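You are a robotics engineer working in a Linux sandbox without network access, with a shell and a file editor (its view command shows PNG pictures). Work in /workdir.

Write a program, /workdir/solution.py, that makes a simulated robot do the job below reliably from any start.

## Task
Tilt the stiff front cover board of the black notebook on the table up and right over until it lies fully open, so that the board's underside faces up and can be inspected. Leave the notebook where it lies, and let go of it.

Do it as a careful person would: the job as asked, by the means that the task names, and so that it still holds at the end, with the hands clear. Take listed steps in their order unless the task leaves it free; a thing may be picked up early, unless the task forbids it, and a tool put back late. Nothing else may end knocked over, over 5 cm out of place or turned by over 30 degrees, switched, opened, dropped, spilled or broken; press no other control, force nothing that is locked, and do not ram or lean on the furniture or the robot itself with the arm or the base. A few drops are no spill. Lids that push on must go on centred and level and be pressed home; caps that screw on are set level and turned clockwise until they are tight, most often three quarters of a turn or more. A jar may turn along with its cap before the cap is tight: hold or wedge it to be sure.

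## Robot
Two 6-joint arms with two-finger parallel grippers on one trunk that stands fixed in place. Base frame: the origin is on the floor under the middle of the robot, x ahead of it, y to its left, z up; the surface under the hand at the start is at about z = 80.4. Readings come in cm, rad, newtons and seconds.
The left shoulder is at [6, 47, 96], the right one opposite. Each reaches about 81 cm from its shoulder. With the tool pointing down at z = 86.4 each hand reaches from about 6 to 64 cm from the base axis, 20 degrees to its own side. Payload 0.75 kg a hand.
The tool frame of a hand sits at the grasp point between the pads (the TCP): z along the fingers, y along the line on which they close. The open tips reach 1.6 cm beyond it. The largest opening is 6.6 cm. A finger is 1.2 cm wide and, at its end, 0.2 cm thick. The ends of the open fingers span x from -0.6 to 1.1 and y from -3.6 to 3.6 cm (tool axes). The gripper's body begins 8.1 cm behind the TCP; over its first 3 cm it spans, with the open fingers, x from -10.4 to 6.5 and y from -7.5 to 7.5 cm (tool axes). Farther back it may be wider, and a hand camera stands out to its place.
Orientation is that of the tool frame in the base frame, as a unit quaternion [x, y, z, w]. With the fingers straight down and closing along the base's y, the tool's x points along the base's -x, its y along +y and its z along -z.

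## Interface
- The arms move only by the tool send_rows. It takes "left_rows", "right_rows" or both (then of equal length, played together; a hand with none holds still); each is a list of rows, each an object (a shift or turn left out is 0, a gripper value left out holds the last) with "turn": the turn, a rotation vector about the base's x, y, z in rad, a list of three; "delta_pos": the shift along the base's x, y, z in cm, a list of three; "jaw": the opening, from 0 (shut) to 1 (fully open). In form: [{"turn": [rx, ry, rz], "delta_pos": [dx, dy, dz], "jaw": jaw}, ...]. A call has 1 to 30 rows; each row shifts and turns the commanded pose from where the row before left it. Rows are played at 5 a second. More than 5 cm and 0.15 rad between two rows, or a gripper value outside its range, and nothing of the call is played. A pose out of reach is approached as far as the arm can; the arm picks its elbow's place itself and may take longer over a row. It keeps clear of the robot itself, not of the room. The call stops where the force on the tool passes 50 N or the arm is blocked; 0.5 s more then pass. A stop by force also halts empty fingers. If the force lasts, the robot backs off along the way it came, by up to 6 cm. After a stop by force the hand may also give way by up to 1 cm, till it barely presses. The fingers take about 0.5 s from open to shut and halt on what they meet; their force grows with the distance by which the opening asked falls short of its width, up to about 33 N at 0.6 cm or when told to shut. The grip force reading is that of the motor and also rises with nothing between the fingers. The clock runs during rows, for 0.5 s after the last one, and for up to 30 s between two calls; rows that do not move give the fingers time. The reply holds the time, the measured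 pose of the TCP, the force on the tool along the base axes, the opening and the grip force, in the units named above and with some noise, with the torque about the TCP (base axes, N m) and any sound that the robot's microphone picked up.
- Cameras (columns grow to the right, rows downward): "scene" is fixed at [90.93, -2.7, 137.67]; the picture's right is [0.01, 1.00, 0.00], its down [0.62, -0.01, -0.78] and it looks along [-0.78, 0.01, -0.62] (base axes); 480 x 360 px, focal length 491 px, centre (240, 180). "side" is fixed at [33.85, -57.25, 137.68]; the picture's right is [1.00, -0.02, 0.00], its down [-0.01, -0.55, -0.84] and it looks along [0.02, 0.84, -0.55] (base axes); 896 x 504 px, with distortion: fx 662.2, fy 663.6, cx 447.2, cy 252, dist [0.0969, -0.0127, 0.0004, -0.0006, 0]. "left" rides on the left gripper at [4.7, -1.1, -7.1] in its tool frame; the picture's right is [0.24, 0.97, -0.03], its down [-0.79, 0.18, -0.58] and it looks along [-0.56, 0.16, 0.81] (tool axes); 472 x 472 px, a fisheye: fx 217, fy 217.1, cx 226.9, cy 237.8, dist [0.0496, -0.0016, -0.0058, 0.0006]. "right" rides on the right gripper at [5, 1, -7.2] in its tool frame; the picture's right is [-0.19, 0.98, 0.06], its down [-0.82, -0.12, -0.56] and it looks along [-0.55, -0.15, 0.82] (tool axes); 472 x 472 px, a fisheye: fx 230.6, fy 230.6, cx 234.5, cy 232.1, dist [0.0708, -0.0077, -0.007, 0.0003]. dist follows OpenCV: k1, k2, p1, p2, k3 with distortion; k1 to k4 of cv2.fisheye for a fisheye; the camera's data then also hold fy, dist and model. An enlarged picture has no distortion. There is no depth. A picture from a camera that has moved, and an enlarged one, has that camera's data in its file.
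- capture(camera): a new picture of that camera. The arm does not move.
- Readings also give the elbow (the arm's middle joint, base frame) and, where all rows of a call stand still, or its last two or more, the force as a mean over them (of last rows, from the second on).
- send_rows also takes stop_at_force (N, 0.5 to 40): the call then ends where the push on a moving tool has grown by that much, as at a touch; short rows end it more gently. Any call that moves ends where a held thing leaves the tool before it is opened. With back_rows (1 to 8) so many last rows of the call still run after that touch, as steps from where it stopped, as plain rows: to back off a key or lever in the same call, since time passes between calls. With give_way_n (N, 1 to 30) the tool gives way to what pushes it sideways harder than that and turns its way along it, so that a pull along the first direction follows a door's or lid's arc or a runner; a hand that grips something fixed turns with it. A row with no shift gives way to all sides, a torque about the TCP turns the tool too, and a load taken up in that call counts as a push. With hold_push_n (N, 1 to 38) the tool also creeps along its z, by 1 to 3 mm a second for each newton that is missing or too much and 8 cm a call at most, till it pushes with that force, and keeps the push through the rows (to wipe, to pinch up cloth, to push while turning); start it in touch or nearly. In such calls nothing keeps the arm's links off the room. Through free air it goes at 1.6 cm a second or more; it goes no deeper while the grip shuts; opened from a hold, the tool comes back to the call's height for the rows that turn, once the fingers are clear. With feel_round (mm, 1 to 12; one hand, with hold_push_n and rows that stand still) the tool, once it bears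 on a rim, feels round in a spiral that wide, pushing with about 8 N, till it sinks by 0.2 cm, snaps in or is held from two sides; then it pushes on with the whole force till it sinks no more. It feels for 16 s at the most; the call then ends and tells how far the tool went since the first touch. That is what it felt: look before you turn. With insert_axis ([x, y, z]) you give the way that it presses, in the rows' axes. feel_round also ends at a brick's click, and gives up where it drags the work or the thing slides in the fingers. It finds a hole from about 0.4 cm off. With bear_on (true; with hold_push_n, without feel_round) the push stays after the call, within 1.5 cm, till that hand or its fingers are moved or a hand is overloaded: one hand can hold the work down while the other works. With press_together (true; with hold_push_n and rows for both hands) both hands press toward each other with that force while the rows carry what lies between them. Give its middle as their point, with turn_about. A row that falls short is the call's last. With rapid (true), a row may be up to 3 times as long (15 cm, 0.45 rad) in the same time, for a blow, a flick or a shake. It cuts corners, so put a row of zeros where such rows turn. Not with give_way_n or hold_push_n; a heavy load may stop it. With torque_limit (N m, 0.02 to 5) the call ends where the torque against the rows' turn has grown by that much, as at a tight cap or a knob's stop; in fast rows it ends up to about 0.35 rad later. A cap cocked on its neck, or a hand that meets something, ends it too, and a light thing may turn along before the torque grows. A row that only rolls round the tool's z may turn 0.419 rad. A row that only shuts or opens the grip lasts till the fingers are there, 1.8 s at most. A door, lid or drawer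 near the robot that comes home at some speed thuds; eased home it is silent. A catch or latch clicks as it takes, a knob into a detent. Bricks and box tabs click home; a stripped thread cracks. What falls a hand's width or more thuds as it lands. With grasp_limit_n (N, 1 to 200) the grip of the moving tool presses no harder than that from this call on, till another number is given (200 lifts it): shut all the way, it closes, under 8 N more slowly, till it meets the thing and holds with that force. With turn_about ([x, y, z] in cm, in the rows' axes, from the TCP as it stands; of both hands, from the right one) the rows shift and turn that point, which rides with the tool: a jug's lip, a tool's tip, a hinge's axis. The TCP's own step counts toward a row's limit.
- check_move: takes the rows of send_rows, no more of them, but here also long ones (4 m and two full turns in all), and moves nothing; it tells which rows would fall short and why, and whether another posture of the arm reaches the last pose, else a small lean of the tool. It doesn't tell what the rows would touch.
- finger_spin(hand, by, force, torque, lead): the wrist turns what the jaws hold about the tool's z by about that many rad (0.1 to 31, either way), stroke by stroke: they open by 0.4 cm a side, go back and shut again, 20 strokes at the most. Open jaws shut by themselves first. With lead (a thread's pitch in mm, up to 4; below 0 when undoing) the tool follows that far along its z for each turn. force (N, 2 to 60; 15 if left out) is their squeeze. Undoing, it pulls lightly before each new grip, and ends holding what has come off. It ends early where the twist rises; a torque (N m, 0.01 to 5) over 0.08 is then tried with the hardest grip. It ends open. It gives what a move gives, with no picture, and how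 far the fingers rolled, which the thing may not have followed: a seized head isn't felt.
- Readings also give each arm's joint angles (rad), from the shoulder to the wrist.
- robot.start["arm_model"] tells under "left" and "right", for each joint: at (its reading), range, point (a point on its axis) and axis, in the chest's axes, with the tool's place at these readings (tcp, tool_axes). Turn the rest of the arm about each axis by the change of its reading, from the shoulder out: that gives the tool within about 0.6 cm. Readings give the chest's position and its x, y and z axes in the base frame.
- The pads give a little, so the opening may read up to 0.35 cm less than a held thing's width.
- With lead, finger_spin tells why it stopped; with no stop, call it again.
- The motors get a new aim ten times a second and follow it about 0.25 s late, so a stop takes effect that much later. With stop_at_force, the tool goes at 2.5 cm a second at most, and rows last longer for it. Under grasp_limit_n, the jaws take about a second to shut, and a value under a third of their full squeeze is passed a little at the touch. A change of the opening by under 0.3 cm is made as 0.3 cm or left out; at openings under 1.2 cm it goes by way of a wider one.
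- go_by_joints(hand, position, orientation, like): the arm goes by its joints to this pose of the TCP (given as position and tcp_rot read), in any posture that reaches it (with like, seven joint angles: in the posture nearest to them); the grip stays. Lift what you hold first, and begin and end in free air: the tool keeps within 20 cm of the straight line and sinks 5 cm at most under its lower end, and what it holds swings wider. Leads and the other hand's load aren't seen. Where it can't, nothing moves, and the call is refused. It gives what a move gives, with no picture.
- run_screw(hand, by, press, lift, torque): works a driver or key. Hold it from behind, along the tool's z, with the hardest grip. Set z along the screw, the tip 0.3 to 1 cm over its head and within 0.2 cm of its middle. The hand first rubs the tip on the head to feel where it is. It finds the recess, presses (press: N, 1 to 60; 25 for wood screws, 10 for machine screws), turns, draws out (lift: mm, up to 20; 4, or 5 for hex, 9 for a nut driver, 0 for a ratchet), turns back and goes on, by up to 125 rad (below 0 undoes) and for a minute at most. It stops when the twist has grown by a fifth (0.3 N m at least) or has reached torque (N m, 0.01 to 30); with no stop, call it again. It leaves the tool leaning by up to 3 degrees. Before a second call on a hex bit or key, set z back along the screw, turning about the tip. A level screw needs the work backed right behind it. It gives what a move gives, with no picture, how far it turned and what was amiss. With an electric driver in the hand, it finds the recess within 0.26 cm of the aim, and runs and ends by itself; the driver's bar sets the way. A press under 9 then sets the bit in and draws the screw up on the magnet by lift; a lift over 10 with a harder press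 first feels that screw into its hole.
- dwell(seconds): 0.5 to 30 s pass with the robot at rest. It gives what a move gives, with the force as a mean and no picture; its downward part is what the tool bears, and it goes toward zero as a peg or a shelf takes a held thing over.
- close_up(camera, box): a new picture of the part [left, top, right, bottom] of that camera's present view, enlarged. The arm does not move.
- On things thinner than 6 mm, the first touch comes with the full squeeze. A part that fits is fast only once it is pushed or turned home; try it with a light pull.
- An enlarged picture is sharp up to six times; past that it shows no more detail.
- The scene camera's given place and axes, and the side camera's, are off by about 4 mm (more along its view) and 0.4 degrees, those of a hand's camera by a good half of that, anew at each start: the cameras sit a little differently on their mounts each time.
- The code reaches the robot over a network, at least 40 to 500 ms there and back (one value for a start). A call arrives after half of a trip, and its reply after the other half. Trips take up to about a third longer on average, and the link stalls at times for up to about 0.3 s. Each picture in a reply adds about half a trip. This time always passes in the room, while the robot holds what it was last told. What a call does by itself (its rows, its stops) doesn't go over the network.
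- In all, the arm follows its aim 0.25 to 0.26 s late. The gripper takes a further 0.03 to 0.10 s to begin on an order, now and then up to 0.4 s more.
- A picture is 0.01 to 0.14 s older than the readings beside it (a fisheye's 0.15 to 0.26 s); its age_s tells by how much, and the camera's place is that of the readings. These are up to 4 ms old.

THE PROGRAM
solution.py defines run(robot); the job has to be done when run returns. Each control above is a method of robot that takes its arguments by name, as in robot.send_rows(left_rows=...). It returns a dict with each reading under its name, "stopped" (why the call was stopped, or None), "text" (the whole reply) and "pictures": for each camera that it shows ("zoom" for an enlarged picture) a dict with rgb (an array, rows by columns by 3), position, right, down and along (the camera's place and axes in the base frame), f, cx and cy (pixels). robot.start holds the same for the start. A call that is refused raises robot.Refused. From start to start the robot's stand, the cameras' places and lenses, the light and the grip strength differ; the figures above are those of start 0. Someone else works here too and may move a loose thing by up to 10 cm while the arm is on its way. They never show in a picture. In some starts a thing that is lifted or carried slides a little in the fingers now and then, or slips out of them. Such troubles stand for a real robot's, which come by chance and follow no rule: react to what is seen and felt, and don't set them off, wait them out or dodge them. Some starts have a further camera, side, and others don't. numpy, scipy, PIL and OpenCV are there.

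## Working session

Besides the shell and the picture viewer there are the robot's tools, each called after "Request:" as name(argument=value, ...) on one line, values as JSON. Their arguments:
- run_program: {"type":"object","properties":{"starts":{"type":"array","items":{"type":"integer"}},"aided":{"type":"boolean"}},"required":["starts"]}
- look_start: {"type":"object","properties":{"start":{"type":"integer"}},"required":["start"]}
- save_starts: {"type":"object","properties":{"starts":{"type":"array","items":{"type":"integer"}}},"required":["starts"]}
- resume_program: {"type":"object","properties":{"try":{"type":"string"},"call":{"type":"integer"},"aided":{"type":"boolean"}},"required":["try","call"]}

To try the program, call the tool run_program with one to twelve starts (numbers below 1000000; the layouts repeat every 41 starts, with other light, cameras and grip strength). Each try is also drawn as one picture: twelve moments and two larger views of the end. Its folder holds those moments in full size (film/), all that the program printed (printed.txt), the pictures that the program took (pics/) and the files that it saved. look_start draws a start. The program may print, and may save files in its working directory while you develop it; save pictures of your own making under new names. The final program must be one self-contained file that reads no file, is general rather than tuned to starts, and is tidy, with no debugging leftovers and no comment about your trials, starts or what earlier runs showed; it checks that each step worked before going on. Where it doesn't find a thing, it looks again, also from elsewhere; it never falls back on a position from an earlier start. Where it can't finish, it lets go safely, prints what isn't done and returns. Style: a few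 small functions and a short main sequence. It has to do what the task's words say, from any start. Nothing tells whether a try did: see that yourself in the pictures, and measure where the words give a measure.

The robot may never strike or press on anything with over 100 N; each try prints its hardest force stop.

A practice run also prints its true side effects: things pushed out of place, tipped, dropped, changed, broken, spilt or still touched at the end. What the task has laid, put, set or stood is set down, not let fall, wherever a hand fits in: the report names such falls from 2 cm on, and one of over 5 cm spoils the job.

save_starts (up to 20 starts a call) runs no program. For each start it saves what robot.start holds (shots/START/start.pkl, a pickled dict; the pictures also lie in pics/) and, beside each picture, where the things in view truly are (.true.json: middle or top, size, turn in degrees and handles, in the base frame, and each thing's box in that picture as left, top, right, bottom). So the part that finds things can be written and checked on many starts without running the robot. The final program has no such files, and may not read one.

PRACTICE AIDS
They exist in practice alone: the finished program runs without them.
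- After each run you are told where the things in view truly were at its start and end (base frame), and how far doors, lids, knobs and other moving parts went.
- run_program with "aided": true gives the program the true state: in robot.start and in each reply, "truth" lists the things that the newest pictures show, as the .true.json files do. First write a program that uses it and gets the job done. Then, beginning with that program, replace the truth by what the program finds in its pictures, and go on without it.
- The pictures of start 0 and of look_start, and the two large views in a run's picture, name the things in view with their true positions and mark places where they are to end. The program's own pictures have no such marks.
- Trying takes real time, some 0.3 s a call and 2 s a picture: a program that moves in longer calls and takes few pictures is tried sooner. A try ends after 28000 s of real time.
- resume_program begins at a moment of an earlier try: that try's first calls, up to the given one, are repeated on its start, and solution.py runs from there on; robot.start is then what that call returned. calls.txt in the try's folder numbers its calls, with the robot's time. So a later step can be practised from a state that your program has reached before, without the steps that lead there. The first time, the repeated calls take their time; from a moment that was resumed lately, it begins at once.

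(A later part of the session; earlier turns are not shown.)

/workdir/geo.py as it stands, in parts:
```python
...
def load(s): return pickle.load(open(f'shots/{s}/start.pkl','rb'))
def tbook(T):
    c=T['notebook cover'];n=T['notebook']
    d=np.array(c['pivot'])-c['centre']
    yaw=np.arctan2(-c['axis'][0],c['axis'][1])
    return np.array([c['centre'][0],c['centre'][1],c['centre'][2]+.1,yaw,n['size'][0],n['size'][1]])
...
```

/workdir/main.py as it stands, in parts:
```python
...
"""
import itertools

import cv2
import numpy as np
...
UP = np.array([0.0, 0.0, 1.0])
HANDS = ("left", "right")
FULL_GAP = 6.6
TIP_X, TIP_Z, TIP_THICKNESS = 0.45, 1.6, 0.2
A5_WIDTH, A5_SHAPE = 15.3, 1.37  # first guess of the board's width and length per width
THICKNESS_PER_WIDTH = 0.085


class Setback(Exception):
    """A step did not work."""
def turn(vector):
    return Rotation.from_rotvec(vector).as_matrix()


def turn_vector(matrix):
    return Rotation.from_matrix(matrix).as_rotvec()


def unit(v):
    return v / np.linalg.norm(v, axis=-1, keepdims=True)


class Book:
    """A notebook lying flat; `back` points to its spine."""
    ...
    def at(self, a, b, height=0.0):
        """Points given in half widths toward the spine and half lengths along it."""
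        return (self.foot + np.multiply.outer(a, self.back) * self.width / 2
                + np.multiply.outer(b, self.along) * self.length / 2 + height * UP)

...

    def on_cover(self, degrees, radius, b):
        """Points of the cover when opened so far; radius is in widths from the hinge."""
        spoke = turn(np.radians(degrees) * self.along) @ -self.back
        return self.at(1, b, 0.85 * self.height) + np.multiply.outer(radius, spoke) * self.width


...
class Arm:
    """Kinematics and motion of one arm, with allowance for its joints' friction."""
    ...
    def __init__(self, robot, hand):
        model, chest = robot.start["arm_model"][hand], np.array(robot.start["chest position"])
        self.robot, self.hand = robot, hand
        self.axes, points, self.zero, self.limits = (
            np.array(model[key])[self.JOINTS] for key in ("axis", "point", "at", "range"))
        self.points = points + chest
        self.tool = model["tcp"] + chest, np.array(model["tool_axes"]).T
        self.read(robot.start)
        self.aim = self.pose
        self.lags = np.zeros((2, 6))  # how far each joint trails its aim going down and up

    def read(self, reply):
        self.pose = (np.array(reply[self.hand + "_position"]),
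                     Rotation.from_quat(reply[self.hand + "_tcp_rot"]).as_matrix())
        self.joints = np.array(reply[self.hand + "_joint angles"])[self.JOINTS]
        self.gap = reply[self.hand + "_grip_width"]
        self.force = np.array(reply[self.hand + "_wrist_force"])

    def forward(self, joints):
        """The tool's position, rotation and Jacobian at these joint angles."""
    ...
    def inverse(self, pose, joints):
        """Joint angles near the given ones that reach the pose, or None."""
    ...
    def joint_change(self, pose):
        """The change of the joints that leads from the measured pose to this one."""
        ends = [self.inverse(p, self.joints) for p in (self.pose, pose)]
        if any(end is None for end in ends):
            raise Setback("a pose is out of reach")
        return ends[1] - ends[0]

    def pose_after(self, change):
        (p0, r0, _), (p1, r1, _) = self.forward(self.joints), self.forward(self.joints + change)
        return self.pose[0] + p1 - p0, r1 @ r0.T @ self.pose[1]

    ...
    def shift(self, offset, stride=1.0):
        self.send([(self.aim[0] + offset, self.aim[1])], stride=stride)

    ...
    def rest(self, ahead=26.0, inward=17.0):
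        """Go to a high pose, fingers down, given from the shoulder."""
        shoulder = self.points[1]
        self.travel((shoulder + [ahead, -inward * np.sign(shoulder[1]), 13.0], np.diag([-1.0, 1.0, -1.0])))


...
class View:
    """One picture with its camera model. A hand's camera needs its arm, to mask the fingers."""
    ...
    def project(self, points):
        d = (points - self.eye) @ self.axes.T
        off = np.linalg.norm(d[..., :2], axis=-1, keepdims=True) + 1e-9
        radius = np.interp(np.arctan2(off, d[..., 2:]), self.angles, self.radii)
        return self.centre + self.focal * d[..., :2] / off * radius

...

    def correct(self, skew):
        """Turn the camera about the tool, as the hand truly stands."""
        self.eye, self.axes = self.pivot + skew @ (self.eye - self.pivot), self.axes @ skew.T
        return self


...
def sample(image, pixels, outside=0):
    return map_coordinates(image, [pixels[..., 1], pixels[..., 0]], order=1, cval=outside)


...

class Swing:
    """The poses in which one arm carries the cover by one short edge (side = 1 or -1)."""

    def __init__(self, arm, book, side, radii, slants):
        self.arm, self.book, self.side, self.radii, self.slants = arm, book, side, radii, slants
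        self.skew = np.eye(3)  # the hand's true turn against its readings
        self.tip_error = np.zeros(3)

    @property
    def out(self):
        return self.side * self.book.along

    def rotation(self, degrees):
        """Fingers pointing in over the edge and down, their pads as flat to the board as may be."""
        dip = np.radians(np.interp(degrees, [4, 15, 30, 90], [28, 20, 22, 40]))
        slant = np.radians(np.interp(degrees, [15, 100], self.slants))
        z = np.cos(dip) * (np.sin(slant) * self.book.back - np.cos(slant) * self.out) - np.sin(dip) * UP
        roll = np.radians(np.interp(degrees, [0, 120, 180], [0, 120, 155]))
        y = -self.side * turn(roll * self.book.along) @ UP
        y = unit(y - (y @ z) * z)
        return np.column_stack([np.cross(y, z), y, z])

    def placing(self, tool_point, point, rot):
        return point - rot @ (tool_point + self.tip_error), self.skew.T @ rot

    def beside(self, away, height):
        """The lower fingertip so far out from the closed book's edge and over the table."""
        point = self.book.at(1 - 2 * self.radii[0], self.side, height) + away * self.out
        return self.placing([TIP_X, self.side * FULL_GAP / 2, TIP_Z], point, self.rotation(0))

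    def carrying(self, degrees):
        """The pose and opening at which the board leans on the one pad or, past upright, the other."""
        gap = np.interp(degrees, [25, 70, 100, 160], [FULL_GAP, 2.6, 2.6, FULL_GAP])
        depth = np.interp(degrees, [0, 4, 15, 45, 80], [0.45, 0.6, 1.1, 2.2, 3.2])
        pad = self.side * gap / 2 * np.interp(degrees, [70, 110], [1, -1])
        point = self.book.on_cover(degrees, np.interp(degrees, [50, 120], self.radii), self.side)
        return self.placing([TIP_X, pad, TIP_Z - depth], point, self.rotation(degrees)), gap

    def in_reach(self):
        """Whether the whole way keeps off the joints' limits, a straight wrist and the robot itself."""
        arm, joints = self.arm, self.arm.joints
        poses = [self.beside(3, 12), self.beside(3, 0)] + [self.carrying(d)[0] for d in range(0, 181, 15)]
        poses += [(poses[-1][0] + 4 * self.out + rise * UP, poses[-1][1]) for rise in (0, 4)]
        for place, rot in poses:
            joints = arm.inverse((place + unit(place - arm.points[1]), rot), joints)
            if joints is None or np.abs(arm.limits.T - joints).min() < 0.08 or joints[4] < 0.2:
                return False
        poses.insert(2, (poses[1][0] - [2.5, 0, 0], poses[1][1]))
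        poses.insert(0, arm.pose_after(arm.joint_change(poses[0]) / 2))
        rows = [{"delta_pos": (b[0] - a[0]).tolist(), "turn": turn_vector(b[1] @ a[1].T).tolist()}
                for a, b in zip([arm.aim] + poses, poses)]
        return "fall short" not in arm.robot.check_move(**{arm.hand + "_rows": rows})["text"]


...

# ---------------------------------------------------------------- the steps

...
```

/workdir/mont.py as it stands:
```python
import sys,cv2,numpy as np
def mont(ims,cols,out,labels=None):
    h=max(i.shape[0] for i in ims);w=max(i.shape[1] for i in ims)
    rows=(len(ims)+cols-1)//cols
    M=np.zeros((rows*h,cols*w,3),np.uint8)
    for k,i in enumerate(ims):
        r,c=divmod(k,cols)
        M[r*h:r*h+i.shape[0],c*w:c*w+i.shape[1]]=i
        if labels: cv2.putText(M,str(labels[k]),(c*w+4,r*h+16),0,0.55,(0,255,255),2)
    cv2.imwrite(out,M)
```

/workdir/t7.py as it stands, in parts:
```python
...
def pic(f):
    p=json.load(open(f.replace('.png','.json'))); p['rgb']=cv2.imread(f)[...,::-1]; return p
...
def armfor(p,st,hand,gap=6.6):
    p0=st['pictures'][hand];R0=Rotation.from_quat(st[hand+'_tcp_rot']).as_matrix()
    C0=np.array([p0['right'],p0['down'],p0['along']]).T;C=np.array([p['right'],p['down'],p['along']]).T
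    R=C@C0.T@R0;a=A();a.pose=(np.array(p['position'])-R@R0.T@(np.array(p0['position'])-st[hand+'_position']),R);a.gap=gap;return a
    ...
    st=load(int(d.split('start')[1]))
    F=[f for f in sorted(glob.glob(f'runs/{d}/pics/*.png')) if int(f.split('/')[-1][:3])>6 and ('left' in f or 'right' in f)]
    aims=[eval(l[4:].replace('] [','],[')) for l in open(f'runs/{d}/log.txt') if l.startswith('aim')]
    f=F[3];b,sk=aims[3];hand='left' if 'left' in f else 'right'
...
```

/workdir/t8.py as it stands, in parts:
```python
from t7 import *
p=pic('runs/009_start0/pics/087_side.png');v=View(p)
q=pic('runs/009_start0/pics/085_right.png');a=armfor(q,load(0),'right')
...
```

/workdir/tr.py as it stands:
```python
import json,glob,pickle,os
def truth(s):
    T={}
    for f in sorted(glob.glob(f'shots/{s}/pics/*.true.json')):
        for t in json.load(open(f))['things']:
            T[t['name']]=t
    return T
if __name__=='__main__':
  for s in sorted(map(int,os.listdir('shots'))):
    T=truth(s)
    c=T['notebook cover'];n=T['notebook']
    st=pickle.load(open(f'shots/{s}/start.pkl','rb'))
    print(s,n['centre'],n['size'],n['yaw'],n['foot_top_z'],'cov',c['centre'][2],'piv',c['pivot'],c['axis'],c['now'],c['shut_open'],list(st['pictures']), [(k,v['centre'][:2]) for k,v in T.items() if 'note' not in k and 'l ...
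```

View /workdir/my/z.png

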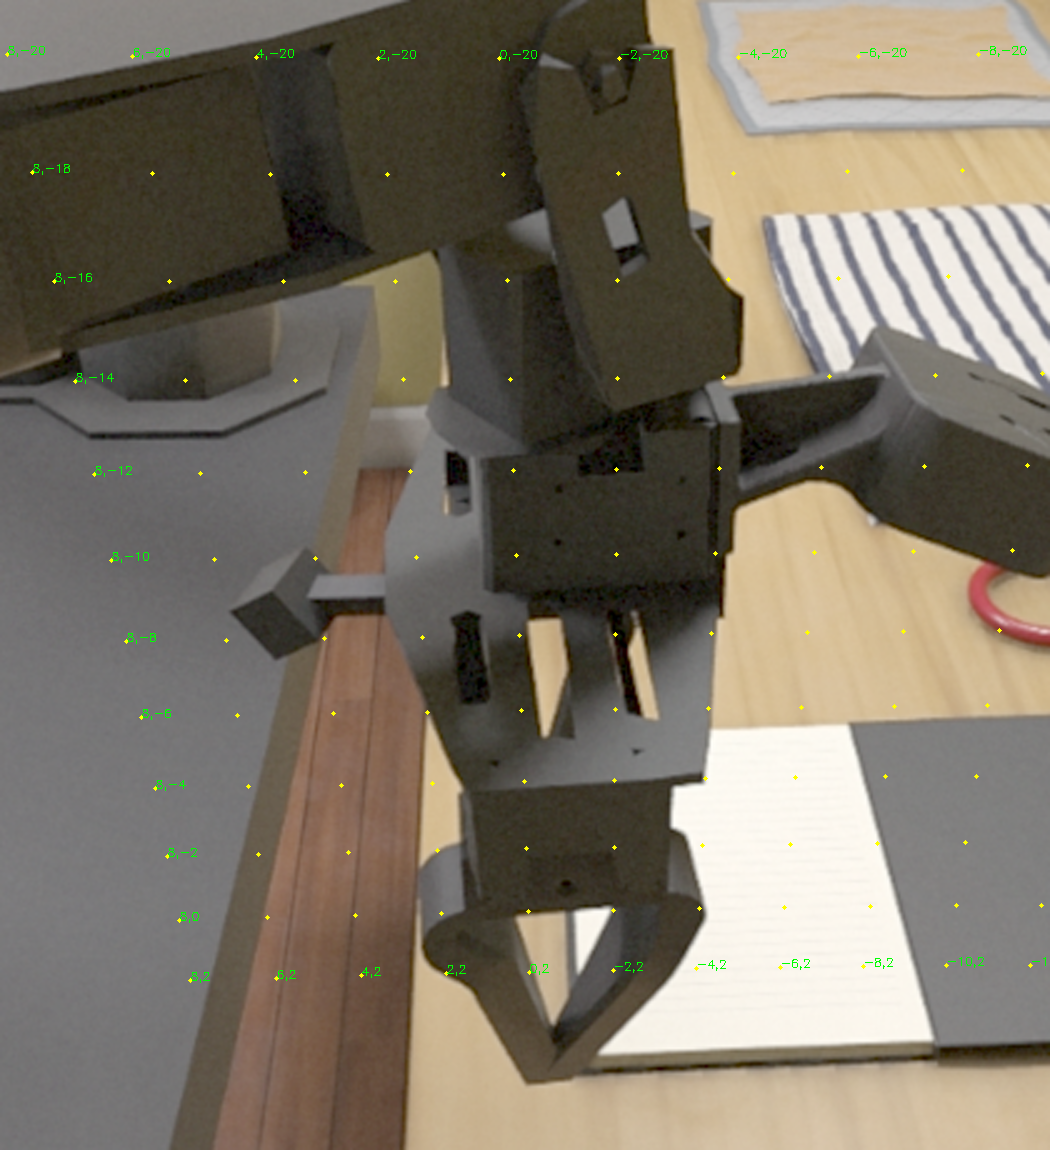

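```bash
cd /workdir && cp main.py main_v1.py && python3 - <<'EOF'
s=open('main.py').read()
a=s.index("class Swing:");b=s.index("# ---------------------------------------------------------------- the steps")
new='''class Swing:
    """The poses in which one arm carries the cover by one short edge (side = 1 or -1)."""
    KNOTS = np.arange(0, 181, 15)

    def __init__(self, arm, book, side, radius, slant):
        self.arm, self.book, self.side, self.slant = arm, book, side, slant
        self.skew = np.eye(3)  # the hand's true turn against its readings
        self.tip_error = np.zeros(3)
        self.plan(radius)

    @property
    def out(self):
        return self.side * self.book.along

    def best_rotation(self, degrees):
        """Fingers pointing in over the edge and down, with the edge lying flat across a pad."""
        dip = np.radians(np.interp(degrees, [4, 15, 30, 90], [28, 20, 22, 40]))
        spoke, normal = self.book.cover_axes(degrees)
        z = -np.cos(dip) * self.out - np.sin(dip) * UP
        y = unit(np.cross(z, spoke))
        slant = np.radians(np.interp(degrees, [30, 90], [self.slant, 0]))
        return turn(self.side * slant * normal) @ np.column_stack([np.cross(y, z), y, z])

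    def grip(self, degrees):
        """The opening, and where the board leans on the one pad or, past upright, on the other."""
        gap = np.interp(degrees, [30, 75, 96, 136], [FULL_GAP, 2.8, 2.8, FULL_GAP])
        depth = np.interp(degrees, [0, 4, 15, 55, 88], [0.45, 0.6, 1.0, 1.4, 3.2])
        return gap, np.array([TIP_X, self.side * gap / 2 * np.interp(degrees, [70, 110], [1, -1]), TIP_Z - depth])

    def plan(self, radius):
        """Depart from the best rotation and radius as far as the joints and the table demand."""
        def residuals(x, degrees, before):
            place, rot, _ = self.arm.forward(x[:6])
            miss = place + rot @ self.grip(degrees)[1] - self.book.on_cover(degrees, x[6], self.side)
            twist, normal = turn_vector(rot @ self.best_rotation(degrees).T), self.book.cover_axes(degrees)[1]
            room = (BODY @ rot.T + place - self.book.foot)[:, 2] - np.interp(degrees, [0, 90], [0.5, 2.5])
            return np.r_[10 * miss, twist, np.cross(twist, normal) * np.interp(degrees, [0, 120], [10, 3]),
                         3 * np.minimum(room, 0), 4 * (x[6] - np.interp(degrees, [50, 120], [radius, 0.6])),
                         0.1 * (x - before)]

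        bounds = np.r_[self.arm.easy_range, [[0.35, 0.8]]].T
        x, self.departures, self.strain = np.clip(np.r_[self.arm.joints, radius], *bounds), [], 0.0
        for degrees in self.KNOTS:
            result = least_squares(residuals, x, bounds=bounds, args=(degrees, x), max_nfev=100, ftol=1e-4)
            x, self.strain = result.x, max(self.strain, np.linalg.norm(result.fun))
            self.departures.append([*turn_vector(self.arm.forward(x[:6])[1] @ self.best_rotation(degrees).T), x[6]])

    def planned(self, degrees):
        *twist, radius = (np.interp(degrees, self.KNOTS, column) for column in np.transpose(self.departures))
        return turn(twist) @ self.best_rotation(degrees), radius

    def placing(self, tool_point, point, rot):
        return point - rot @ (tool_point + self.tip_error), self.skew.T @ rot

    def beside(self, away, height):
        """The lower fingertip so far out from the closed book's edge and over the table."""
        rot, radius = self.planned(0)
        point = self.book.at(1 - 2 * radius, self.side, height) + away * self.out
        return self.placing([TIP_X, self.side * FULL_GAP / 2, TIP_Z], point, rot)

    def carrying(self, degrees):
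        """The pose and the opening that hold the cover so far open."""
        (rot, radius), (gap, contact) = self.planned(degrees), self.grip(degrees)
        return self.placing(contact, self.book.on_cover(degrees, radius, self.side), rot), gap

    def way(self):
        poses = [self.beside(3, 12), self.beside(3, 0)] + [self.carrying(degrees)[0] for degrees in self.KNOTS]
        return poses + [(poses[-1][0] + 4 * self.out + rise * UP, poses[-1][1]) for rise in (0, 4)]

    def crowding(self, views):
        """The share of the gripper's low parts along the way that no camera sees over bare table."""
        points = np.concatenate([1.3 * BODY @ rot.T + place for place, rot in self.way()])
        feet = points * [1, 1, 0] + self.book.foot * UP
        free = [view.shows_table(spots) for view in views for spots in (points, feet)]
        return 1 - (np.any(free, axis=0) | (points[:, 2] > feet[:, 2] + 12)).mean()

    def clear_of_robot(self):
        arm, poses = self.arm, self.way()
        poses.insert(2, (poses[1][0] - [2.5, 0, 0], poses[1][1]))
        poses.insert(0, arm.pose_after(arm.joint_change(poses[0]) / 2))
        rows = [{"delta_pos": (b[0] - a[0]).tolist(), "turn": turn_vector(b[1] @ a[1].T).tolist()}
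                for a, b in zip([arm.aim] + poses, poses)]
        return "fall short" not in arm.robot.check_move(**{arm.hand + "_rows": rows})["text"]


def plan_swing(arms, book, views):
    """Of both arms and both short edges, the way with most room and least strain."""
    swings = [Swing(arm, book, side, 0.7, 0) for arm in arms.values() for side in (1, -1)]
    for first in sorted(swings, key=lambda swing: swing.strain + 100 * swing.crowding(views)):
        for radius, slant in ((0.7, 0), (0.55, 0), (0.55, -20), (0.4, -20)):
            swing = Swing(first.arm, book, first.side, radius, slant)
            if swing.strain < 4 and swing.clear_of_robot():
                return swing
    raise Setback("neither hand can reach the cover's whole way")


'''
s=s[:a]+new+s[b:]
s=s.replace('''    def on_cover(self, degrees, radius, b):
        """Points of the cover when opened so far; radius is in widths from the hinge."""
        spoke = turn(np.radians(degrees) * self.along) @ -self.back
''','''    def cover_axes(self, degrees):
        """The ways from the hinge along the cover and out of its face, when it is opened so far."""
        return np.array([-self.back, UP]) @ turn(np.radians(degrees) * self.along).T

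    def on_cover(self, degrees, radius, b):
        """Points of the cover; radius is in widths from the hinge."""
        spoke = self.cover_axes(degrees)[0]
''')
s=s.replace('''THICKNESS_PER_WIDTH = 0.085
''','''THICKNESS_PER_WIDTH = 0.085
BODY = np.array([[x, side * y, z] for side in (1, -1) for x, y, z in (  # the gripper's outer corners
    (3, 7.5, -8.1), (-2, 7.5, -8.1), (0, 7, -11), (6.5, 2, -8), (-10.4, 2.5, -10), (-11, 2.5, -13), (0, 4, -16))])
''')
s=s.replace('''        self.points = points + chest
''','''        self.easy_range = self.limits + [0.15, -0.15]
        self.easy_range[[2, 4], 0] = 0.6, 0.3  # neither elbow nor wrist straight
        self.points = points + chest
''')
s=s.replace('''    def correct(self, skew):''','''    def shows_table(self, points):
        pixels = self.project(points)
        return ((sample(self.rgb[..., 1], pixels) > 0.65 * self.wood[1])
                & (sample(self.warmth, pixels) > 0.5 * (self.wood[0] - self.wood[2])))

    def correct(self, skew):''')
s=s.replace("import itertools\n\n","")
open('main.py','w').write(s)
EOF
cat > t5.py <<'EOF'
from main import *
from geo import load,tbook
from tr import truth
import sys,time
np.set_printoptions(precision=2,suppress=True,linewidth=180)
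class R:
    def check_move(s,**k): return {'text':''}
def setup(s,shift=(0,0,0)):
    r=R(); r.start=load(s); T=truth(s); b=tbook(T)
    book=Book(b[0]+shift[0],b[1]+shift[1],T['notebook']['foot_top_z'][0],b[3]+shift[2],b[4],b[5]/b[4])
    arms={h:Arm(r,h) for h in HANDS}
    views=[View(p,arms.get(c)) for c,p in r.start['pictures'].items()]
    for a in arms.values():
        sh=a.points[1]; a.pose=(sh + [26, -17 * np.sign(sh[1]), 13.0], np.diag([-1.0, 1.0, -1.0])); a.joints=a.inverse(a.pose,a.joints);a.aim=a.pose
    return arms,book,views
def detail(sw):
    j=sw.arm.joints
    for d,dep in zip(sw.KNOTS,sw.departures):
        (p,r),g=sw.carrying(d);k=sw.arm.inverse((p,r),j);j=j if k is None else k;sp,n=sw.book.cover_axes(d)
        print('   ',d,'rad %.2f'%dep[3],'dip %.0f slant %.0f obl %.0f twist %.0f'%tuple(np.degrees([np.arcsin(-r[2,2]),np.arctan2(r[:,2]@sw.book.back,-r[:,2]@sw.out),np.arcsin(r[:,2]@n),np.arcsin(r[:,1]@sp)])),'room %.1f'%(BODY@r.T+p-sw.book.foot)[:,2].min(),k)
if __name__=='__main__':
  for s in map(int,sys.argv[1:]) if len(sys.argv)>1 else range(41):
    arms,book,views=setup(s);t=time.time()
    S=[Swing(a,book,side,.7,0) for a in arms.values() for side in(1,-1)]
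    print(s,book.values,' | '.join('%s%+d %.1f %.3f'%(w.arm.hand[0],w.side,w.strain,w.crowding(views)) for w in S),'t %.1f'%(time.time()-t))
    if len(sys.argv)>1: detail(S[0])
EOF
python3 t5.py 0 2 11 7; python3 t5.py
```

```text
0 [40.   -0.1  80.4   0.04 15.5   1.35] l+1 0.6 0.004 | l-1 37.8 0.172 | r+1 38.9 0.193 | r-1 0.7 0.151 t 2.6
    0 rad 0.70 dip 28 slant -2 obl -28 twist -1 room 1.8 [ 0.57  0.51  2.04  1.74  0.86 -0.9 ]
    15 rad 0.70 dip 20 slant 0 obl -19 twist 0 room 2.5 [ 0.53  0.51  2.05  1.86  0.97 -0.73]
    30 rad 0.70 dip 22 slant 0 obl -19 twist -0 room 5.2 [ 0.51  0.47  1.98  1.74  0.93 -0.33]
    45 rad 0.70 dip 26 slant -0 obl -18 twist -0 room 7.0 [0.5  0.45 1.89 1.57 0.88 0.09]
    60 rad 0.69 dip 31 slant -0 obl -15 twist -0 room 7.4 [0.49 0.46 1.78 1.4  0.86 0.52]
    75 rad 0.66 dip 35 slant -0 obl -9 twist -0 room 7.5 [0.49 0.5  1.68 1.25 0.85 0.94]
    90 rad 0.64 dip 39 slant 0 obl 0 twist -0 room 8.0 [0.49 0.55 1.58 1.11 0.84 1.39]
    105 rad 0.62 dip 40 slant 0 obl 10 twist 0 room 7.6 [0.49 0.58 1.52 1.08 0.85 1.75]
    120 rad 0.60 dip 40 slant 0 obl 19 twist 0 room 7.9 [0.49 0.63 1.45 1.06 0.86 2.1 ]
    135 rad 0.60 dip 40 slant 0 obl 27 twist 0 room 8.1 [0.48 0.7  1.33 1.03 0.89 2.41]
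    150 rad 0.60 dip 40 slant 0 obl 34 twist 0 room 6.2 [0.47 0.79 1.22 1.01 0.91 2.67]
    165 rad 0.60 dip 40 slant 0 obl 38 twist 0 room 4.2 [0.46 0.88 1.12 1.   0.93 2.89]
    180 rad 0.56 dip 45 slant -15 obl 45 twist -19 room 2.5 [0.46 1.03 0.86 0.84 1.18 2.9 ]
2 [40.4  67.4  76.4   0.01 15.9   1.36] l+1 13.8 0.080 | l-1 0.2 0.088 | r+1 606.2 0.311 | r-1 416.7 0.147 t 1.4
    0 rad 0.80 dip 29 slant -92 obl -29 twist -29 room 2.0 [-0.58  1.06  1.01 -0.56  1.97 -2.13]
    15 rad 0.80 dip 7 slant -117 obl -20 twist -17 room 1.0 [-0.44  1.07  1.16 -1.02  2.   -2.46]
    30 rad 0.80 dip -4 slant -127 obl -20 twist -13 room 2.1 [-0.38  1.07  1.21 -1.25  2.02 -2.76]
    45 rad 0.80 dip -13 slant -137 obl -18 twist -15 room 2.9 [-0.34  1.07  1.26 -1.45  2.03 -2.9 ]
    60 rad 0.80 dip -24 slant -150 obl -12 twist -21 room 3.4 [-0.32  1.07  1.36 -1.69  2.02 -2.9 ]
    75 rad 0.80 dip -33 slant -166 obl -3 twist -27 room 3.4 [-0.34  1.07  1.47 -1.98  2.   -2.9 ]
    90 rad 0.40 dip 37 slant 136 obl 34 twist -31 room 6.1 [-0.58  0.52  1.96 -2.51  0.3  -2.9 ]
    105 rad 0.42 dip 37 slant 135 obl 44 twist -45 room 5.4 [-0.58  0.55  1.93 -2.52  0.3  -2.9 ]
    120 rad 0.44 dip 37 slant 135 obl 52 twist -57 room 4.6 [-0.58  0.59  1.89 -2.55  0.3  -2.9 ]
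    135 rad 0.42 dip 37 slant 133 obl 57 twist -60 room 3.4 [-0.6   0.65  1.86 -2.72  0.3  -2.9 ]
    150 rad 0.49 dip 35 slant 129 obl 55 twist -55 room 2.5 [-0.6   0.7   1.78 -2.9   0.3  -2.9 ]
    165 rad 0.80 dip 31 slant 126 obl 42 twist -50 room 1.1 [-0.55  0.84  1.57 -2.91  0.3  -2.9 ]
    180 rad 0.35 dip 39 slant 130 obl 39 twist -51 room -0.8 [-0.61  0.78  1.77 -2.91  0.31 -2.9 ]
11 [42.9  -7.2  80.7  -0.12 17.2   1.35] l+1 2.2 0.004 | l-1 117.1 0.206 | r+1 28.8 0.210 | r-1 0.4 0.147 t 2.2
    0 rad 0.70 dip 28 slant -1 obl -28 twist -1 room 1.9 [ 0.59  0.69  1.64  1.47  0.93 -0.61]
    15 rad 0.70 dip 20 slant 0 obl -19 twist 0 room 2.9 [ 0.56  0.69  1.63  1.59  1.02 -0.43]
    30 rad 0.70 dip 22 slant -0 obl -19 twist -0 room 6.0 [ 0.55  0.67  1.53  1.48  1.01 -0.03]
    45 rad 0.70 dip 26 slant -0 obl -18 twist -0 room 8.0 [0.54 0.68 1.4  1.32 1.01 0.39]
    60 rad 0.69 dip 31 slant -0 obl -15 twist -0 room 8.6 [0.53 0.73 1.23 1.16 1.03 0.82]
    75 rad 0.66 dip 35 slant -0 obl -9 twist -0 room 8.7 [0.54 0.81 1.05 1.02 1.07 1.24]
    90 rad 0.64 dip 40 slant 0 obl 0 twist -0 room 9.3 [0.54 0.9  0.85 0.89 1.13 1.7 ]
    105 rad 0.62 dip 40 slant 0 obl 10 twist 0 room 8.7 [0.54 0.98 0.71 0.87 1.17 2.09]
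    120 rad 0.60 dip 37 slant 3 obl 19 twist 1 room 8.1 [0.54 1.06 0.6  0.91 1.15 2.42]
    135 rad 0.58 dip 31 slant 11 obl 28 twist 6 room 7.4 [0.54 1.07 0.66 1.03 0.97 2.65]
    150 rad 0.56 dip 28 slant 22 obl 35 twist 12 room 4.8 [0.56 1.07 0.74 1.12 0.73 2.89]
    165 rad 0.50 dip 29 slant 28 obl 36 twist 3 room 2.5 [0.58 1.07 0.82 1.12 0.59 2.9 ]
    180 rad 0.35 dip 44 slant 24 obl 44 twist -24 room 2.2 [0.63 1.07 0.8  0.73 0.71 2.91]
7 [30.8   2.2  74.3   0.11 15.6   1.35] l+1 0.3 0.004 | l-1 20.5 0.151 | r+1 39.8 0.214 | r-1 0.3 0.134 t 2.4
    0 rad 0.70 dip 28 slant -3 obl -28 twist -1 room 1.8 [ 0.72  0.58  2.39  2.27  0.96 -1.42]
    15 rad 0.70 dip 20 slant 0 obl -19 twist 0 room 2.5 [ 0.68  0.58  2.41  2.32  1.12 -1.21]
    30 rad 0.70 dip 22 slant 0 obl -19 twist 0 room 5.3 [ 0.64  0.48  2.38  2.21  1.01 -0.84]
    45 rad 0.70 dip 26 slant -0 obl -18 twist -0 room 7.1 [ 0.61  0.41  2.33  2.07  0.87 -0.44]
    60 rad 0.69 dip 31 slant -0 obl -15 twist -0 room 7.5 [ 0.58  0.38  2.25  1.9   0.78 -0.02]
    75 rad 0.66 dip 35 slant -0 obl -9 twist -0 room 7.6 [0.57 0.39 2.17 1.75 0.71 0.4 ]
    90 rad 0.64 dip 39 slant 0 obl 0 twist -0 room 8.1 [0.57 0.42 2.09 1.61 0.65 0.86]
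    105 rad 0.62 dip 40 slant 0 obl 10 twist 0 room 7.7 [0.56 0.45 2.05 1.57 0.65 1.23]
    120 rad 0.60 dip 40 slant 0 obl 19 twist 0 room 7.9 [0.55 0.49 1.99 1.54 0.65 1.57]
    135 rad 0.60 dip 40 slant 0 obl 27 twist 0 room 8.2 [0.54 0.54 1.9  1.49 0.66 1.89]
    150 rad 0.60 dip 40 slant 0 obl 34 twist 0 room 6.3 [0.52 0.62 1.82 1.46 0.67 2.14]
    165 rad 0.60 dip 40 slant 0 obl 38 twist 0 room 4.2 [0.5  0.7  1.75 1.45 0.68 2.34]
    180 rad 0.60 dip 43 slant 0 obl 43 twist 0 room 2.5 [0.5  0.77 1.67 1.38 0.65 2.61]
0 [40.   -0.1  80.4   0.04 15.5   1.35] l+1 0.6 0.004 | l-1 37.8 0.172 | r+1 38.9 0.193 | r-1 0.7 0.151 t 2.6
1 [31.5  -0.1  72.    0.12 14.3   1.36] l+1 0.3 0.004 | l-1 25.6 0.147 | r+1 31.4 0.189 | r-1 0.3 0.088 t 2.3
2 [40.4  67.4  76.4   0.01 15.9   1.36] l+1 13.8 0.080 | l-1 0.2 0.088 | r+1 606.2 0.311 | r-1 416.7 0.147 t 1.4
3 [35.5  -5.   75.9   0.04 15.3   1.35] l+1 0.5 0.000 | l-1 62.2 0.193 | r+1 22.2 0.143 | r-1 0.3 0.055 t 2.5
4 [38.8   3.9  82.   -0.03 16.2   1.36] l+1 0.4 0.000 | l-1 28.3 0.181 | r+1 54.7 0.235 | r-1 0.8 0.168 t 2.6
5 [42.6   5.7  81.9   0.09 15.1   1.36] l+1 0.5 0.000 | l-1 28.2 0.181 | r+1 80.3 0.155 | r-1 1.6 0.113 t 2.4
6 [40.1  -0.4  79.8  -0.02 15.1   1.36] l+1 0.7 0.000 | l-1 40.6 0.193 | r+1 35.8 0.214 | r-1 0.6 0.076 t 2.6
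7 [30.8   2.2  74.3   0.11 15.6   1.35] l+1 0.3 0.004 | l-1 20.5 0.151 | r+1 39.8 0.214 | r-1 0.3 0.134 t 2.5
8 [43.    5.7  80.2  -0.12 17.1   1.35] l+1 0.8 0.000 | l-1 36.1 0.130 | r+1 98.6 0.239 | r-1 1.1 0.118 t 2.4
9 [41.8  -8.3  81.8  -0.11 15.7   1.36] l+1 1.9 0.000 | l-1 100.9 0.218 | r+1 26.1 0.172 | r-1 0.3 0.176 t 2.4
10 [37.3   3.5  84.2  -0.01 16.    1.35] l+1 0.4 0.004 | l-1 28.2 0.197 | r+1 39.8 0.155 | r-1 0.8 0.080 t 2.7
11 [42.9  -7.2  80.7  -0.12 17.2   1.35] l+1 2.2 0.004 | l-1 117.1 0.206 | r+1 28.8 0.210 | r-1 0.4 0.147 t 2.3
12 [35.1   2.   72.9   0.02 14.5   1.35] l+1 0.3 0.025 | l-1 28.5 0.143 | r+1 51.9 0.164 | r-1 0.3 0.164 t 2.7
13 [31.7  -4.   72.9  -0.08 13.7   1.35] l+1 0.3 0.004 | l-1 46.4 0.248 | r+1 18.1 0.168 | r-1 0.3 0.164 t 2.6
14 [35.    7.3  75.5   0.09 15.    1.35] l+1 0.3 0.004 | l-1 19.4 0.147 | r+1 80.2 0.189 | r-1 0.9 0.092 t 2.7
15 [30.9   4.9  74.7   0.09 15.2   1.35] l+1 0.3 0.021 | l-1 18.6 0.160 | r+1 51.5 0.223 | r-1 0.3 0.181 t 2.8
16 [39.7   6.7  75.1   0.08 16.1   1.35] l+1 0.3 0.000 | l-1 25.5 0.155 | r+1 109.2 0.197 | r-1 1.5 0.172 t 2.4
17 [33.9  10.8  76.4   0.   15.    1.36] l+1 0.3 0.004 | l-1 17.3 0.113 | r+1 93.3 0.202 | r-1 1.0 0.189 t 2.5
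18 [37.3   4.6  74.1   0.06 15.5   1.35] l+1 0.3 0.000 | l-1 25.5 0.176 | r+1 82.3 0.160 | r-1 0.8 0.206 t 2.7
19 [33.2   5.3  75.1   0.11 15.4   1.35] l+1 0.3 0.000 | l-1 19.8 0.151 | r+1 64.2 0.164 | r-1 0.6 0.092 t 2.7
20 [41.8  -2.6  81.5  -0.1  16.7   1.36] l+1 1.3 0.000 | l-1 71.0 0.206 | r+1 36.3 0.223 | r-1 0.5 0.071 t 2.9
21 [33.5  -0.7  72.7  -0.01 14.3   1.35] l+1 0.3 0.000 | l-1 36.6 0.143 | r+1 28.7 0.164 | r-1 0.3 0.227 t 2.8
22 [43.4  -1.3  84.4  -0.1  17.3   1.36] l+1 1.4 0.000 | l-1 67.2 0.176 | r+1 46.8 0.193 | r-1 0.8 0.181 t 2.6
23 [40.    0.   82.1  -0.03 16.8   1.35] l+1 0.8 0.000 | l-1 43.4 0.155 | r+1 41.7 0.168 | r-1 0.7 0.143 t 3.0
24 [37.1   1.   73.1  -0.09 13.9   1.35] l+1 0.3 0.000 | l-1 38.9 0.126 | r+1 45.6 0.151 | r-1 0.3 0.088 t 2.8
25 [43.9   4.2  82.6   0.05 16.5   1.36] l+1 0.7 0.004 | l-1 36.0 0.151 | r+1 86.4 0.147 | r-1 1.6 0.105 t 2.7
26 [42.1   4.8  81.4   0.03 17.4   1.36] l+1 0.6 0.004 | l-1 34.2 0.235 | r+1 92.4 0.202 | r-1 1.4 0.147 t 2.9
27 [38.8  -1.   74.7   0.08 14.5   1.36] l+1 0.4 0.004 | l-1 50.7 0.113 | r+1 43.1 0.105 | r-1 0.5 0.067 t 2.8
28 [38.1  -2.8  80.8  -0.02 15.4   1.36] l+1 0.7 0.000 | l-1 44.1 0.160 | r+1 27.4 0.147 | r-1 0.4 0.029 t 2.7
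29 [40.7   5.7  82.3   0.06 15.    1.36] l+1 0.4 0.004 | l-1 27.1 0.168 | r+1 67.7 0.227 | r-1 1.3 0.172 t 2.5
30 [38.8   6.4  82.5   0.09 17.2   1.35] l+1 0.3 0.000 | l-1 26.9 0.223 | r+1 82.5 0.248 | r-1 1.3 0.088 t 2.7
31 [42.9  -0.3  82.7  -0.08 15.8   1.35] l+1 1.1 0.000 | l-1 50.3 0.147 | r+1 43.7 0.193 | r-1 0.8 0.126 t 2.8
32 [33.7  -0.3  71.9   0.02 13.3   1.35] l+1 0.3 0.000 | l-1 32.0 0.126 | r+1 29.9 0.160 | r-1 0.3 0.193 t 2.5
33 [40.3  -2.   83.1  -0.11 17.4   1.35] l+1 1.1 0.000 | l-1 60.1 0.181 | r+1 33.9 0.235 | r-1 0.5 0.160 t 2.9
34 [40.8  -0.1  82.9  -0.02 16.3   1.35] l+1 0.8 0.013 | l-1 41.6 0.176 | r+1 39.8 0.202 | r-1 0.8 0.139 t 2.9
35 [42.8   1.1  82.1  -0.1  15.4   1.36] l+1 1.0 0.000 | l-1 41.4 0.189 | r+1 48.7 0.206 | r-1 0.9 0.122 t 2.9
36 [39.2   3.5  76.6   0.05 15.9   1.36] l+1 0.3 0.000 | l-1 31.6 0.185 | r+1 75.0 0.189 | r-1 0.9 0.080 t 2.7
37 [36.4   3.1  74.    0.03 13.9   1.36] l+1 0.3 0.000 | l-1 22.8 0.139 | r+1 54.9 0.118 | r-1 0.5 0.126 t 2.5
38 [40.7  -0.5  81.1   0.1  16.1   1.35] l+1 0.6 0.008 | l-1 43.1 0.202 | r+1 42.7 0.193 | r-1 0.9 0.113 t 2.5
39 [39.1  -2.2  82.8  -0.03 16.2   1.36] l+1 0.9 0.000 | l-1 45.6 0.223 | r+1 30.1 0.189 | r-1 0.5 0.088 t 2.4
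40 [33.8  -2.4  74.   -0.02 13.7   1.36] l+1 0.3 0.004 | l-1 38.1 0.172 | r+1 21.2 0.160 | r-1 0.3 0.168 t 2.4
```

```bash
cd /workdir && python3 - <<'EOF'
s=open('main.py').read()
s=s.replace("KNOTS = np.arange(0, 181, 15)","KNOTS = np.linspace(0, 172, 13)")
s=s.replace('''        x, self.departures, self.strain = np.clip(np.r_[self.arm.joints, radius], *bounds), [], 0.0
''','''        above = self.arm.inverse((self.book.at(-1, self.side, 10), FINGERS_DOWN), self.arm.joints)
        x = np.clip(np.r_[self.arm.joints if above is None else above, radius], *bounds)
        self.departures, self.strain = [], 0.0
''')
s=s.replace("np.diag([-1.0, 1.0, -1.0])))","FINGERS_DOWN))").replace('HANDS = ("left", "right")','FINGERS_DOWN = np.diag([-1.0, 1.0, -1.0])\nHANDS = ("left", "right")')
s=s.replace("self.limits + [0.15, -0.15]","self.limits + [0.12, -0.12]")
open('main.py','w').write(s)
EOF
python3 t5.py 2 11
cat > t9.py <<'EOF'
from t7 import *
np.set_printoptions(precision=2,suppress=True,linewidth=200)
for d in sorted(glob.glob('runs/010*'))+['runs/009_start0']:
    st=load(int(d.split('start')[1]))
    F=[f for f in sorted(glob.glob(f'{d}/pics/*.png')) if int(f.split('/')[-1][:3])>8 and ('left' in f or 'right' in f)]
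    aims=[eval(l[4:].replace('] [','],[')) for l in open(f'{d}/log.txt') if l.startswith('aim')]
    for k in (2,3):
        f=F[k];b,sk=aims[k];hand='left' if 'left' in f else 'right';side=1 if hand=='left' else -1
        p=pic(f);view=View(p,armfor(p,st,hand));view.correct(turn(np.radians(sk)));book=Book(*b)
        away = np.arange(-1.0, 1.3, 0.1)
        feet = book.at(np.linspace(-0.8, 0.8, 40), side)[:, None] + away[:, None] * side * book.along
        px=view.project(feet + 0.85 * book.height * UP)
        w=sample(view.warmth,px);w[sample(view.hidden,px)>0]=np.nan
        print(f[5:],view.wood.round(),np.nanmedian(w,0).round().astype(int))
EOF
python3 t9.py
```

```text
2 [40.4  67.4  76.4   0.01 15.9   1.36] l+1 0.9 0.025 | l-1 0.2 0.097 | r+1 599.2 0.315 | r-1 408.8 0.134 t 1.6
    0.0 rad 0.71 dip 28 slant 8 obl -28 twist 4 room 1.8 [-1.03  1.1   0.95  0.66  1.96 -0.91]
    14.333333333333334 rad 0.71 dip 24 slant 12 obl -20 twist 4 room 3.2 [-1.04  1.1   0.91  0.76  2.02 -0.59]
    28.666666666666668 rad 0.71 dip 26 slant 8 obl -19 twist 3 room 6.0 [-0.99  1.1   0.8   0.76  2.08 -0.3 ]
    43.0 rad 0.70 dip 32 slant 7 obl -19 twist 3 room 8.5 [-0.95  1.1   0.7   0.72  2.08 -0.02]
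    57.333333333333336 rad 0.69 dip 39 slant 6 obl -16 twist 3 room 9.8 [-0.9   1.1   0.61  0.67  2.06  0.25]
    71.66666666666667 rad 0.67 dip 47 slant 5 obl -10 twist 3 room 11.1 [-0.85  1.07  0.6   0.57  1.96  0.51]
    86.0 rad 0.65 dip 55 slant 3 obl -2 twist 0 room 12.1 [-0.8   1.06  0.6   0.46  1.88  0.77]
    100.33333333333334 rad 0.62 dip 62 slant -1 obl 9 twist -5 room 13.1 [-0.75  1.05  0.6   0.36  1.82  1.04]
    114.66666666666667 rad 0.58 dip 63 slant -2 obl 21 twist -11 room 12.6 [-0.73  1.06  0.6   0.34  1.8   1.29]
    129.0 rad 0.54 dip 62 slant 2 obl 34 twist -17 room 11.3 [-0.71  1.09  0.6   0.38  1.76  1.54]
    143.33333333333334 rad 0.56 dip 30 slant 33 obl 43 twist 14 room 5.5 [-0.82  1.1   0.81  1.    1.59  2.15]
    157.66666666666669 rad 0.56 dip 30 slant 41 obl 43 twist 22 room 3.7 [-0.8   1.1   0.86  1.05  1.43  2.44]
    172.0 rad 0.55 dip 37 slant 45 obl 43 twist 24 room 2.7 [-0.76  1.1   0.87  0.97  1.3   2.65]
11 [42.9  -7.2  80.7  -0.12 17.2   1.35] l+1 1.4 0.004 | l-1 107.6 0.218 | r+1 24.1 0.218 | r-1 0.3 0.160 t 2.3
    0.0 rad 0.70 dip 28 slant -2 obl -28 twist -1 room 1.9 [ 0.59  0.69  1.63  1.46  0.93 -0.61]
    14.333333333333334 rad 0.70 dip 20 slant 0 obl -20 twist 0 room 2.9 [ 0.56  0.69  1.63  1.59  1.01 -0.44]
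    28.666666666666668 rad 0.70 dip 22 slant 0 obl -19 twist -0 room 5.7 [ 0.55  0.67  1.54  1.49  1.01 -0.06]
    43.0 rad 0.70 dip 26 slant -0 obl -19 twist -0 room 7.8 [0.54 0.68 1.42 1.34 1.01 0.34]
    57.333333333333336 rad 0.69 dip 30 slant -0 obl -16 twist -0 room 8.5 [0.53 0.72 1.26 1.19 1.03 0.74]
    71.66666666666667 rad 0.67 dip 34 slant -0 obl -10 twist -0 room 8.7 [0.54 0.8  1.08 1.05 1.07 1.15]
    86.0 rad 0.65 dip 38 slant -0 obl -2 twist -0 room 9.0 [0.54 0.88 0.91 0.93 1.11 1.57]
    100.33333333333334 rad 0.63 dip 40 slant 0 obl 7 twist 0 room 8.8 [0.54 0.96 0.75 0.88 1.16 1.97]
    114.66666666666667 rad 0.61 dip 39 slant 1 obl 16 twist 0 room 8.7 [0.54 1.05 0.6  0.87 1.19 2.33]
    129.0 rad 0.59 dip 33 slant 6 obl 25 twist 4 room 7.7 [0.53 1.08 0.6  0.97 1.07 2.57]
    143.33333333333334 rad 0.58 dip 29 slant 15 obl 32 twist 8 room 6.1 [0.54 1.1  0.64 1.04 0.89 2.82]
    157.66666666666669 rad 0.55 dip 27 slant 24 obl 33 twist 11 room 3.5 [0.55 1.1  0.73 1.16 0.7  2.93]
    172.0 rad 0.40 dip 38 slant 21 obl 41 twist -12 room 2.4 [0.59 1.1  0.74 0.86 0.75 2.93]
010_start1/pics/018_left.png [132. 108.  84.] [ 1  1  0  0  0  0  0  1  3  8 18 26 30 31 29 24 15  6  4 14 27 35 40]
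010_start1/pics/029_left.png [127. 103.  80.] [ 0  0  0  0  0  0  0  0  2  8 18 26 30 29 24 15  5  4 14 26 34 37 38]
010_start11/pics/020_right.png [191. 160. 112.] [ 2  2  3  6 12 20 28 32 33 33 32 28 22 14  7  7 13 21 27 32 39 50 61]
010_start11/pics/027_right.png [184. 154. 108.] [ 2  2  2  3  8 17 26 30 30 27 21 12  5  7 15 24 29 32 41 53 62 67 69]
010_start2/pics/022_left.png [230. 174. 123.] [ 9  9  9  9  9  9  9 10 12 19 31 41 41 31 20 19 35 60 77 83 86 89 91]
010_start2/pics/034_left.png [219. 165. 117.] [ 8  8  8  8  8  8  8  8 10 16 26 28 21 18 30 51 69 77 81 83 85 86 89]
010_start22/pics/023_right.png [219. 183. 119.] [ 6  6  6  8 12 19 26 32 34 33 33 31 26 18 10  7 12 23 34 42 50 62 78]
010_start22/pics/031_right.png [226. 190. 123.] [ 6  6  6  6  8 14 23 30 33 32 28 19 10  7 14 27 38 44 55 68 83 93 97]
010_start26/pics/022_left.png [190. 157. 117.] [ 4  4  4  5  4  4  4  5  9 16 28 37 42 42 42 40 37 32 22 12  6  8 20]
010_start26/pics/030_left.png [186. 153. 113.] [ 4  4  4  4  4  4  4  4  6 13 26 36 40 40 38 31 19  8  4 11 27 43 51]
010_start32/pics/019_left.png [152. 136.  94.] [-4 -4 -4 -4 -4 -4 -4 -4 -2  3 13 20 23 22 17  8  1  6 21 35 43 47 49]
010_start32/pics/028_left.png [164. 146. 102.] [-4 -4 -4 -4 -4 -4 -4 -4 -3  2 12 20 21 15  5  0 12 30 42 49 52 55 58]
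010_start7/pics/018_left.png [197. 156. 106.] [ 0  0  0  0  3  6  8  9 12 24 40 55 64 69 72 74 77 79 80 81 82 82 83]
010_start7/pics/021_left.png [193. 151. 102.] [ 0  0  0  0  0  0  0  0  3 11 22 31 32 24 12  7 17 39 58 68 72 75 78]
010_start9/pics/020_right.png [170. 155. 122.] [-9 -9 -8 -4  1  8 14 19 22 22 22 21 19 15 10  6  5  8 12 18 23 28 35]
010_start9/pics/027_right.png [190. 174. 136.] [-10 -10 -10  -8  -4   3  13  20  22  22  21  18  12   6   5   8  15  19  25  30  40  47  50]
009_start0/pics/020_left.png [210. 182. 111.] [ 2  2  2  2  2  2  2  3  5 13 22 30 35 36 35 33 26 16  8  9 24 45 63]
009_start0/pics/028_left.png [203. 176. 107.] [ 2  2  2  2  2  2  2  2  4 10 20 28 33 33 29 20  9  6 17 38 57 68 74]
```

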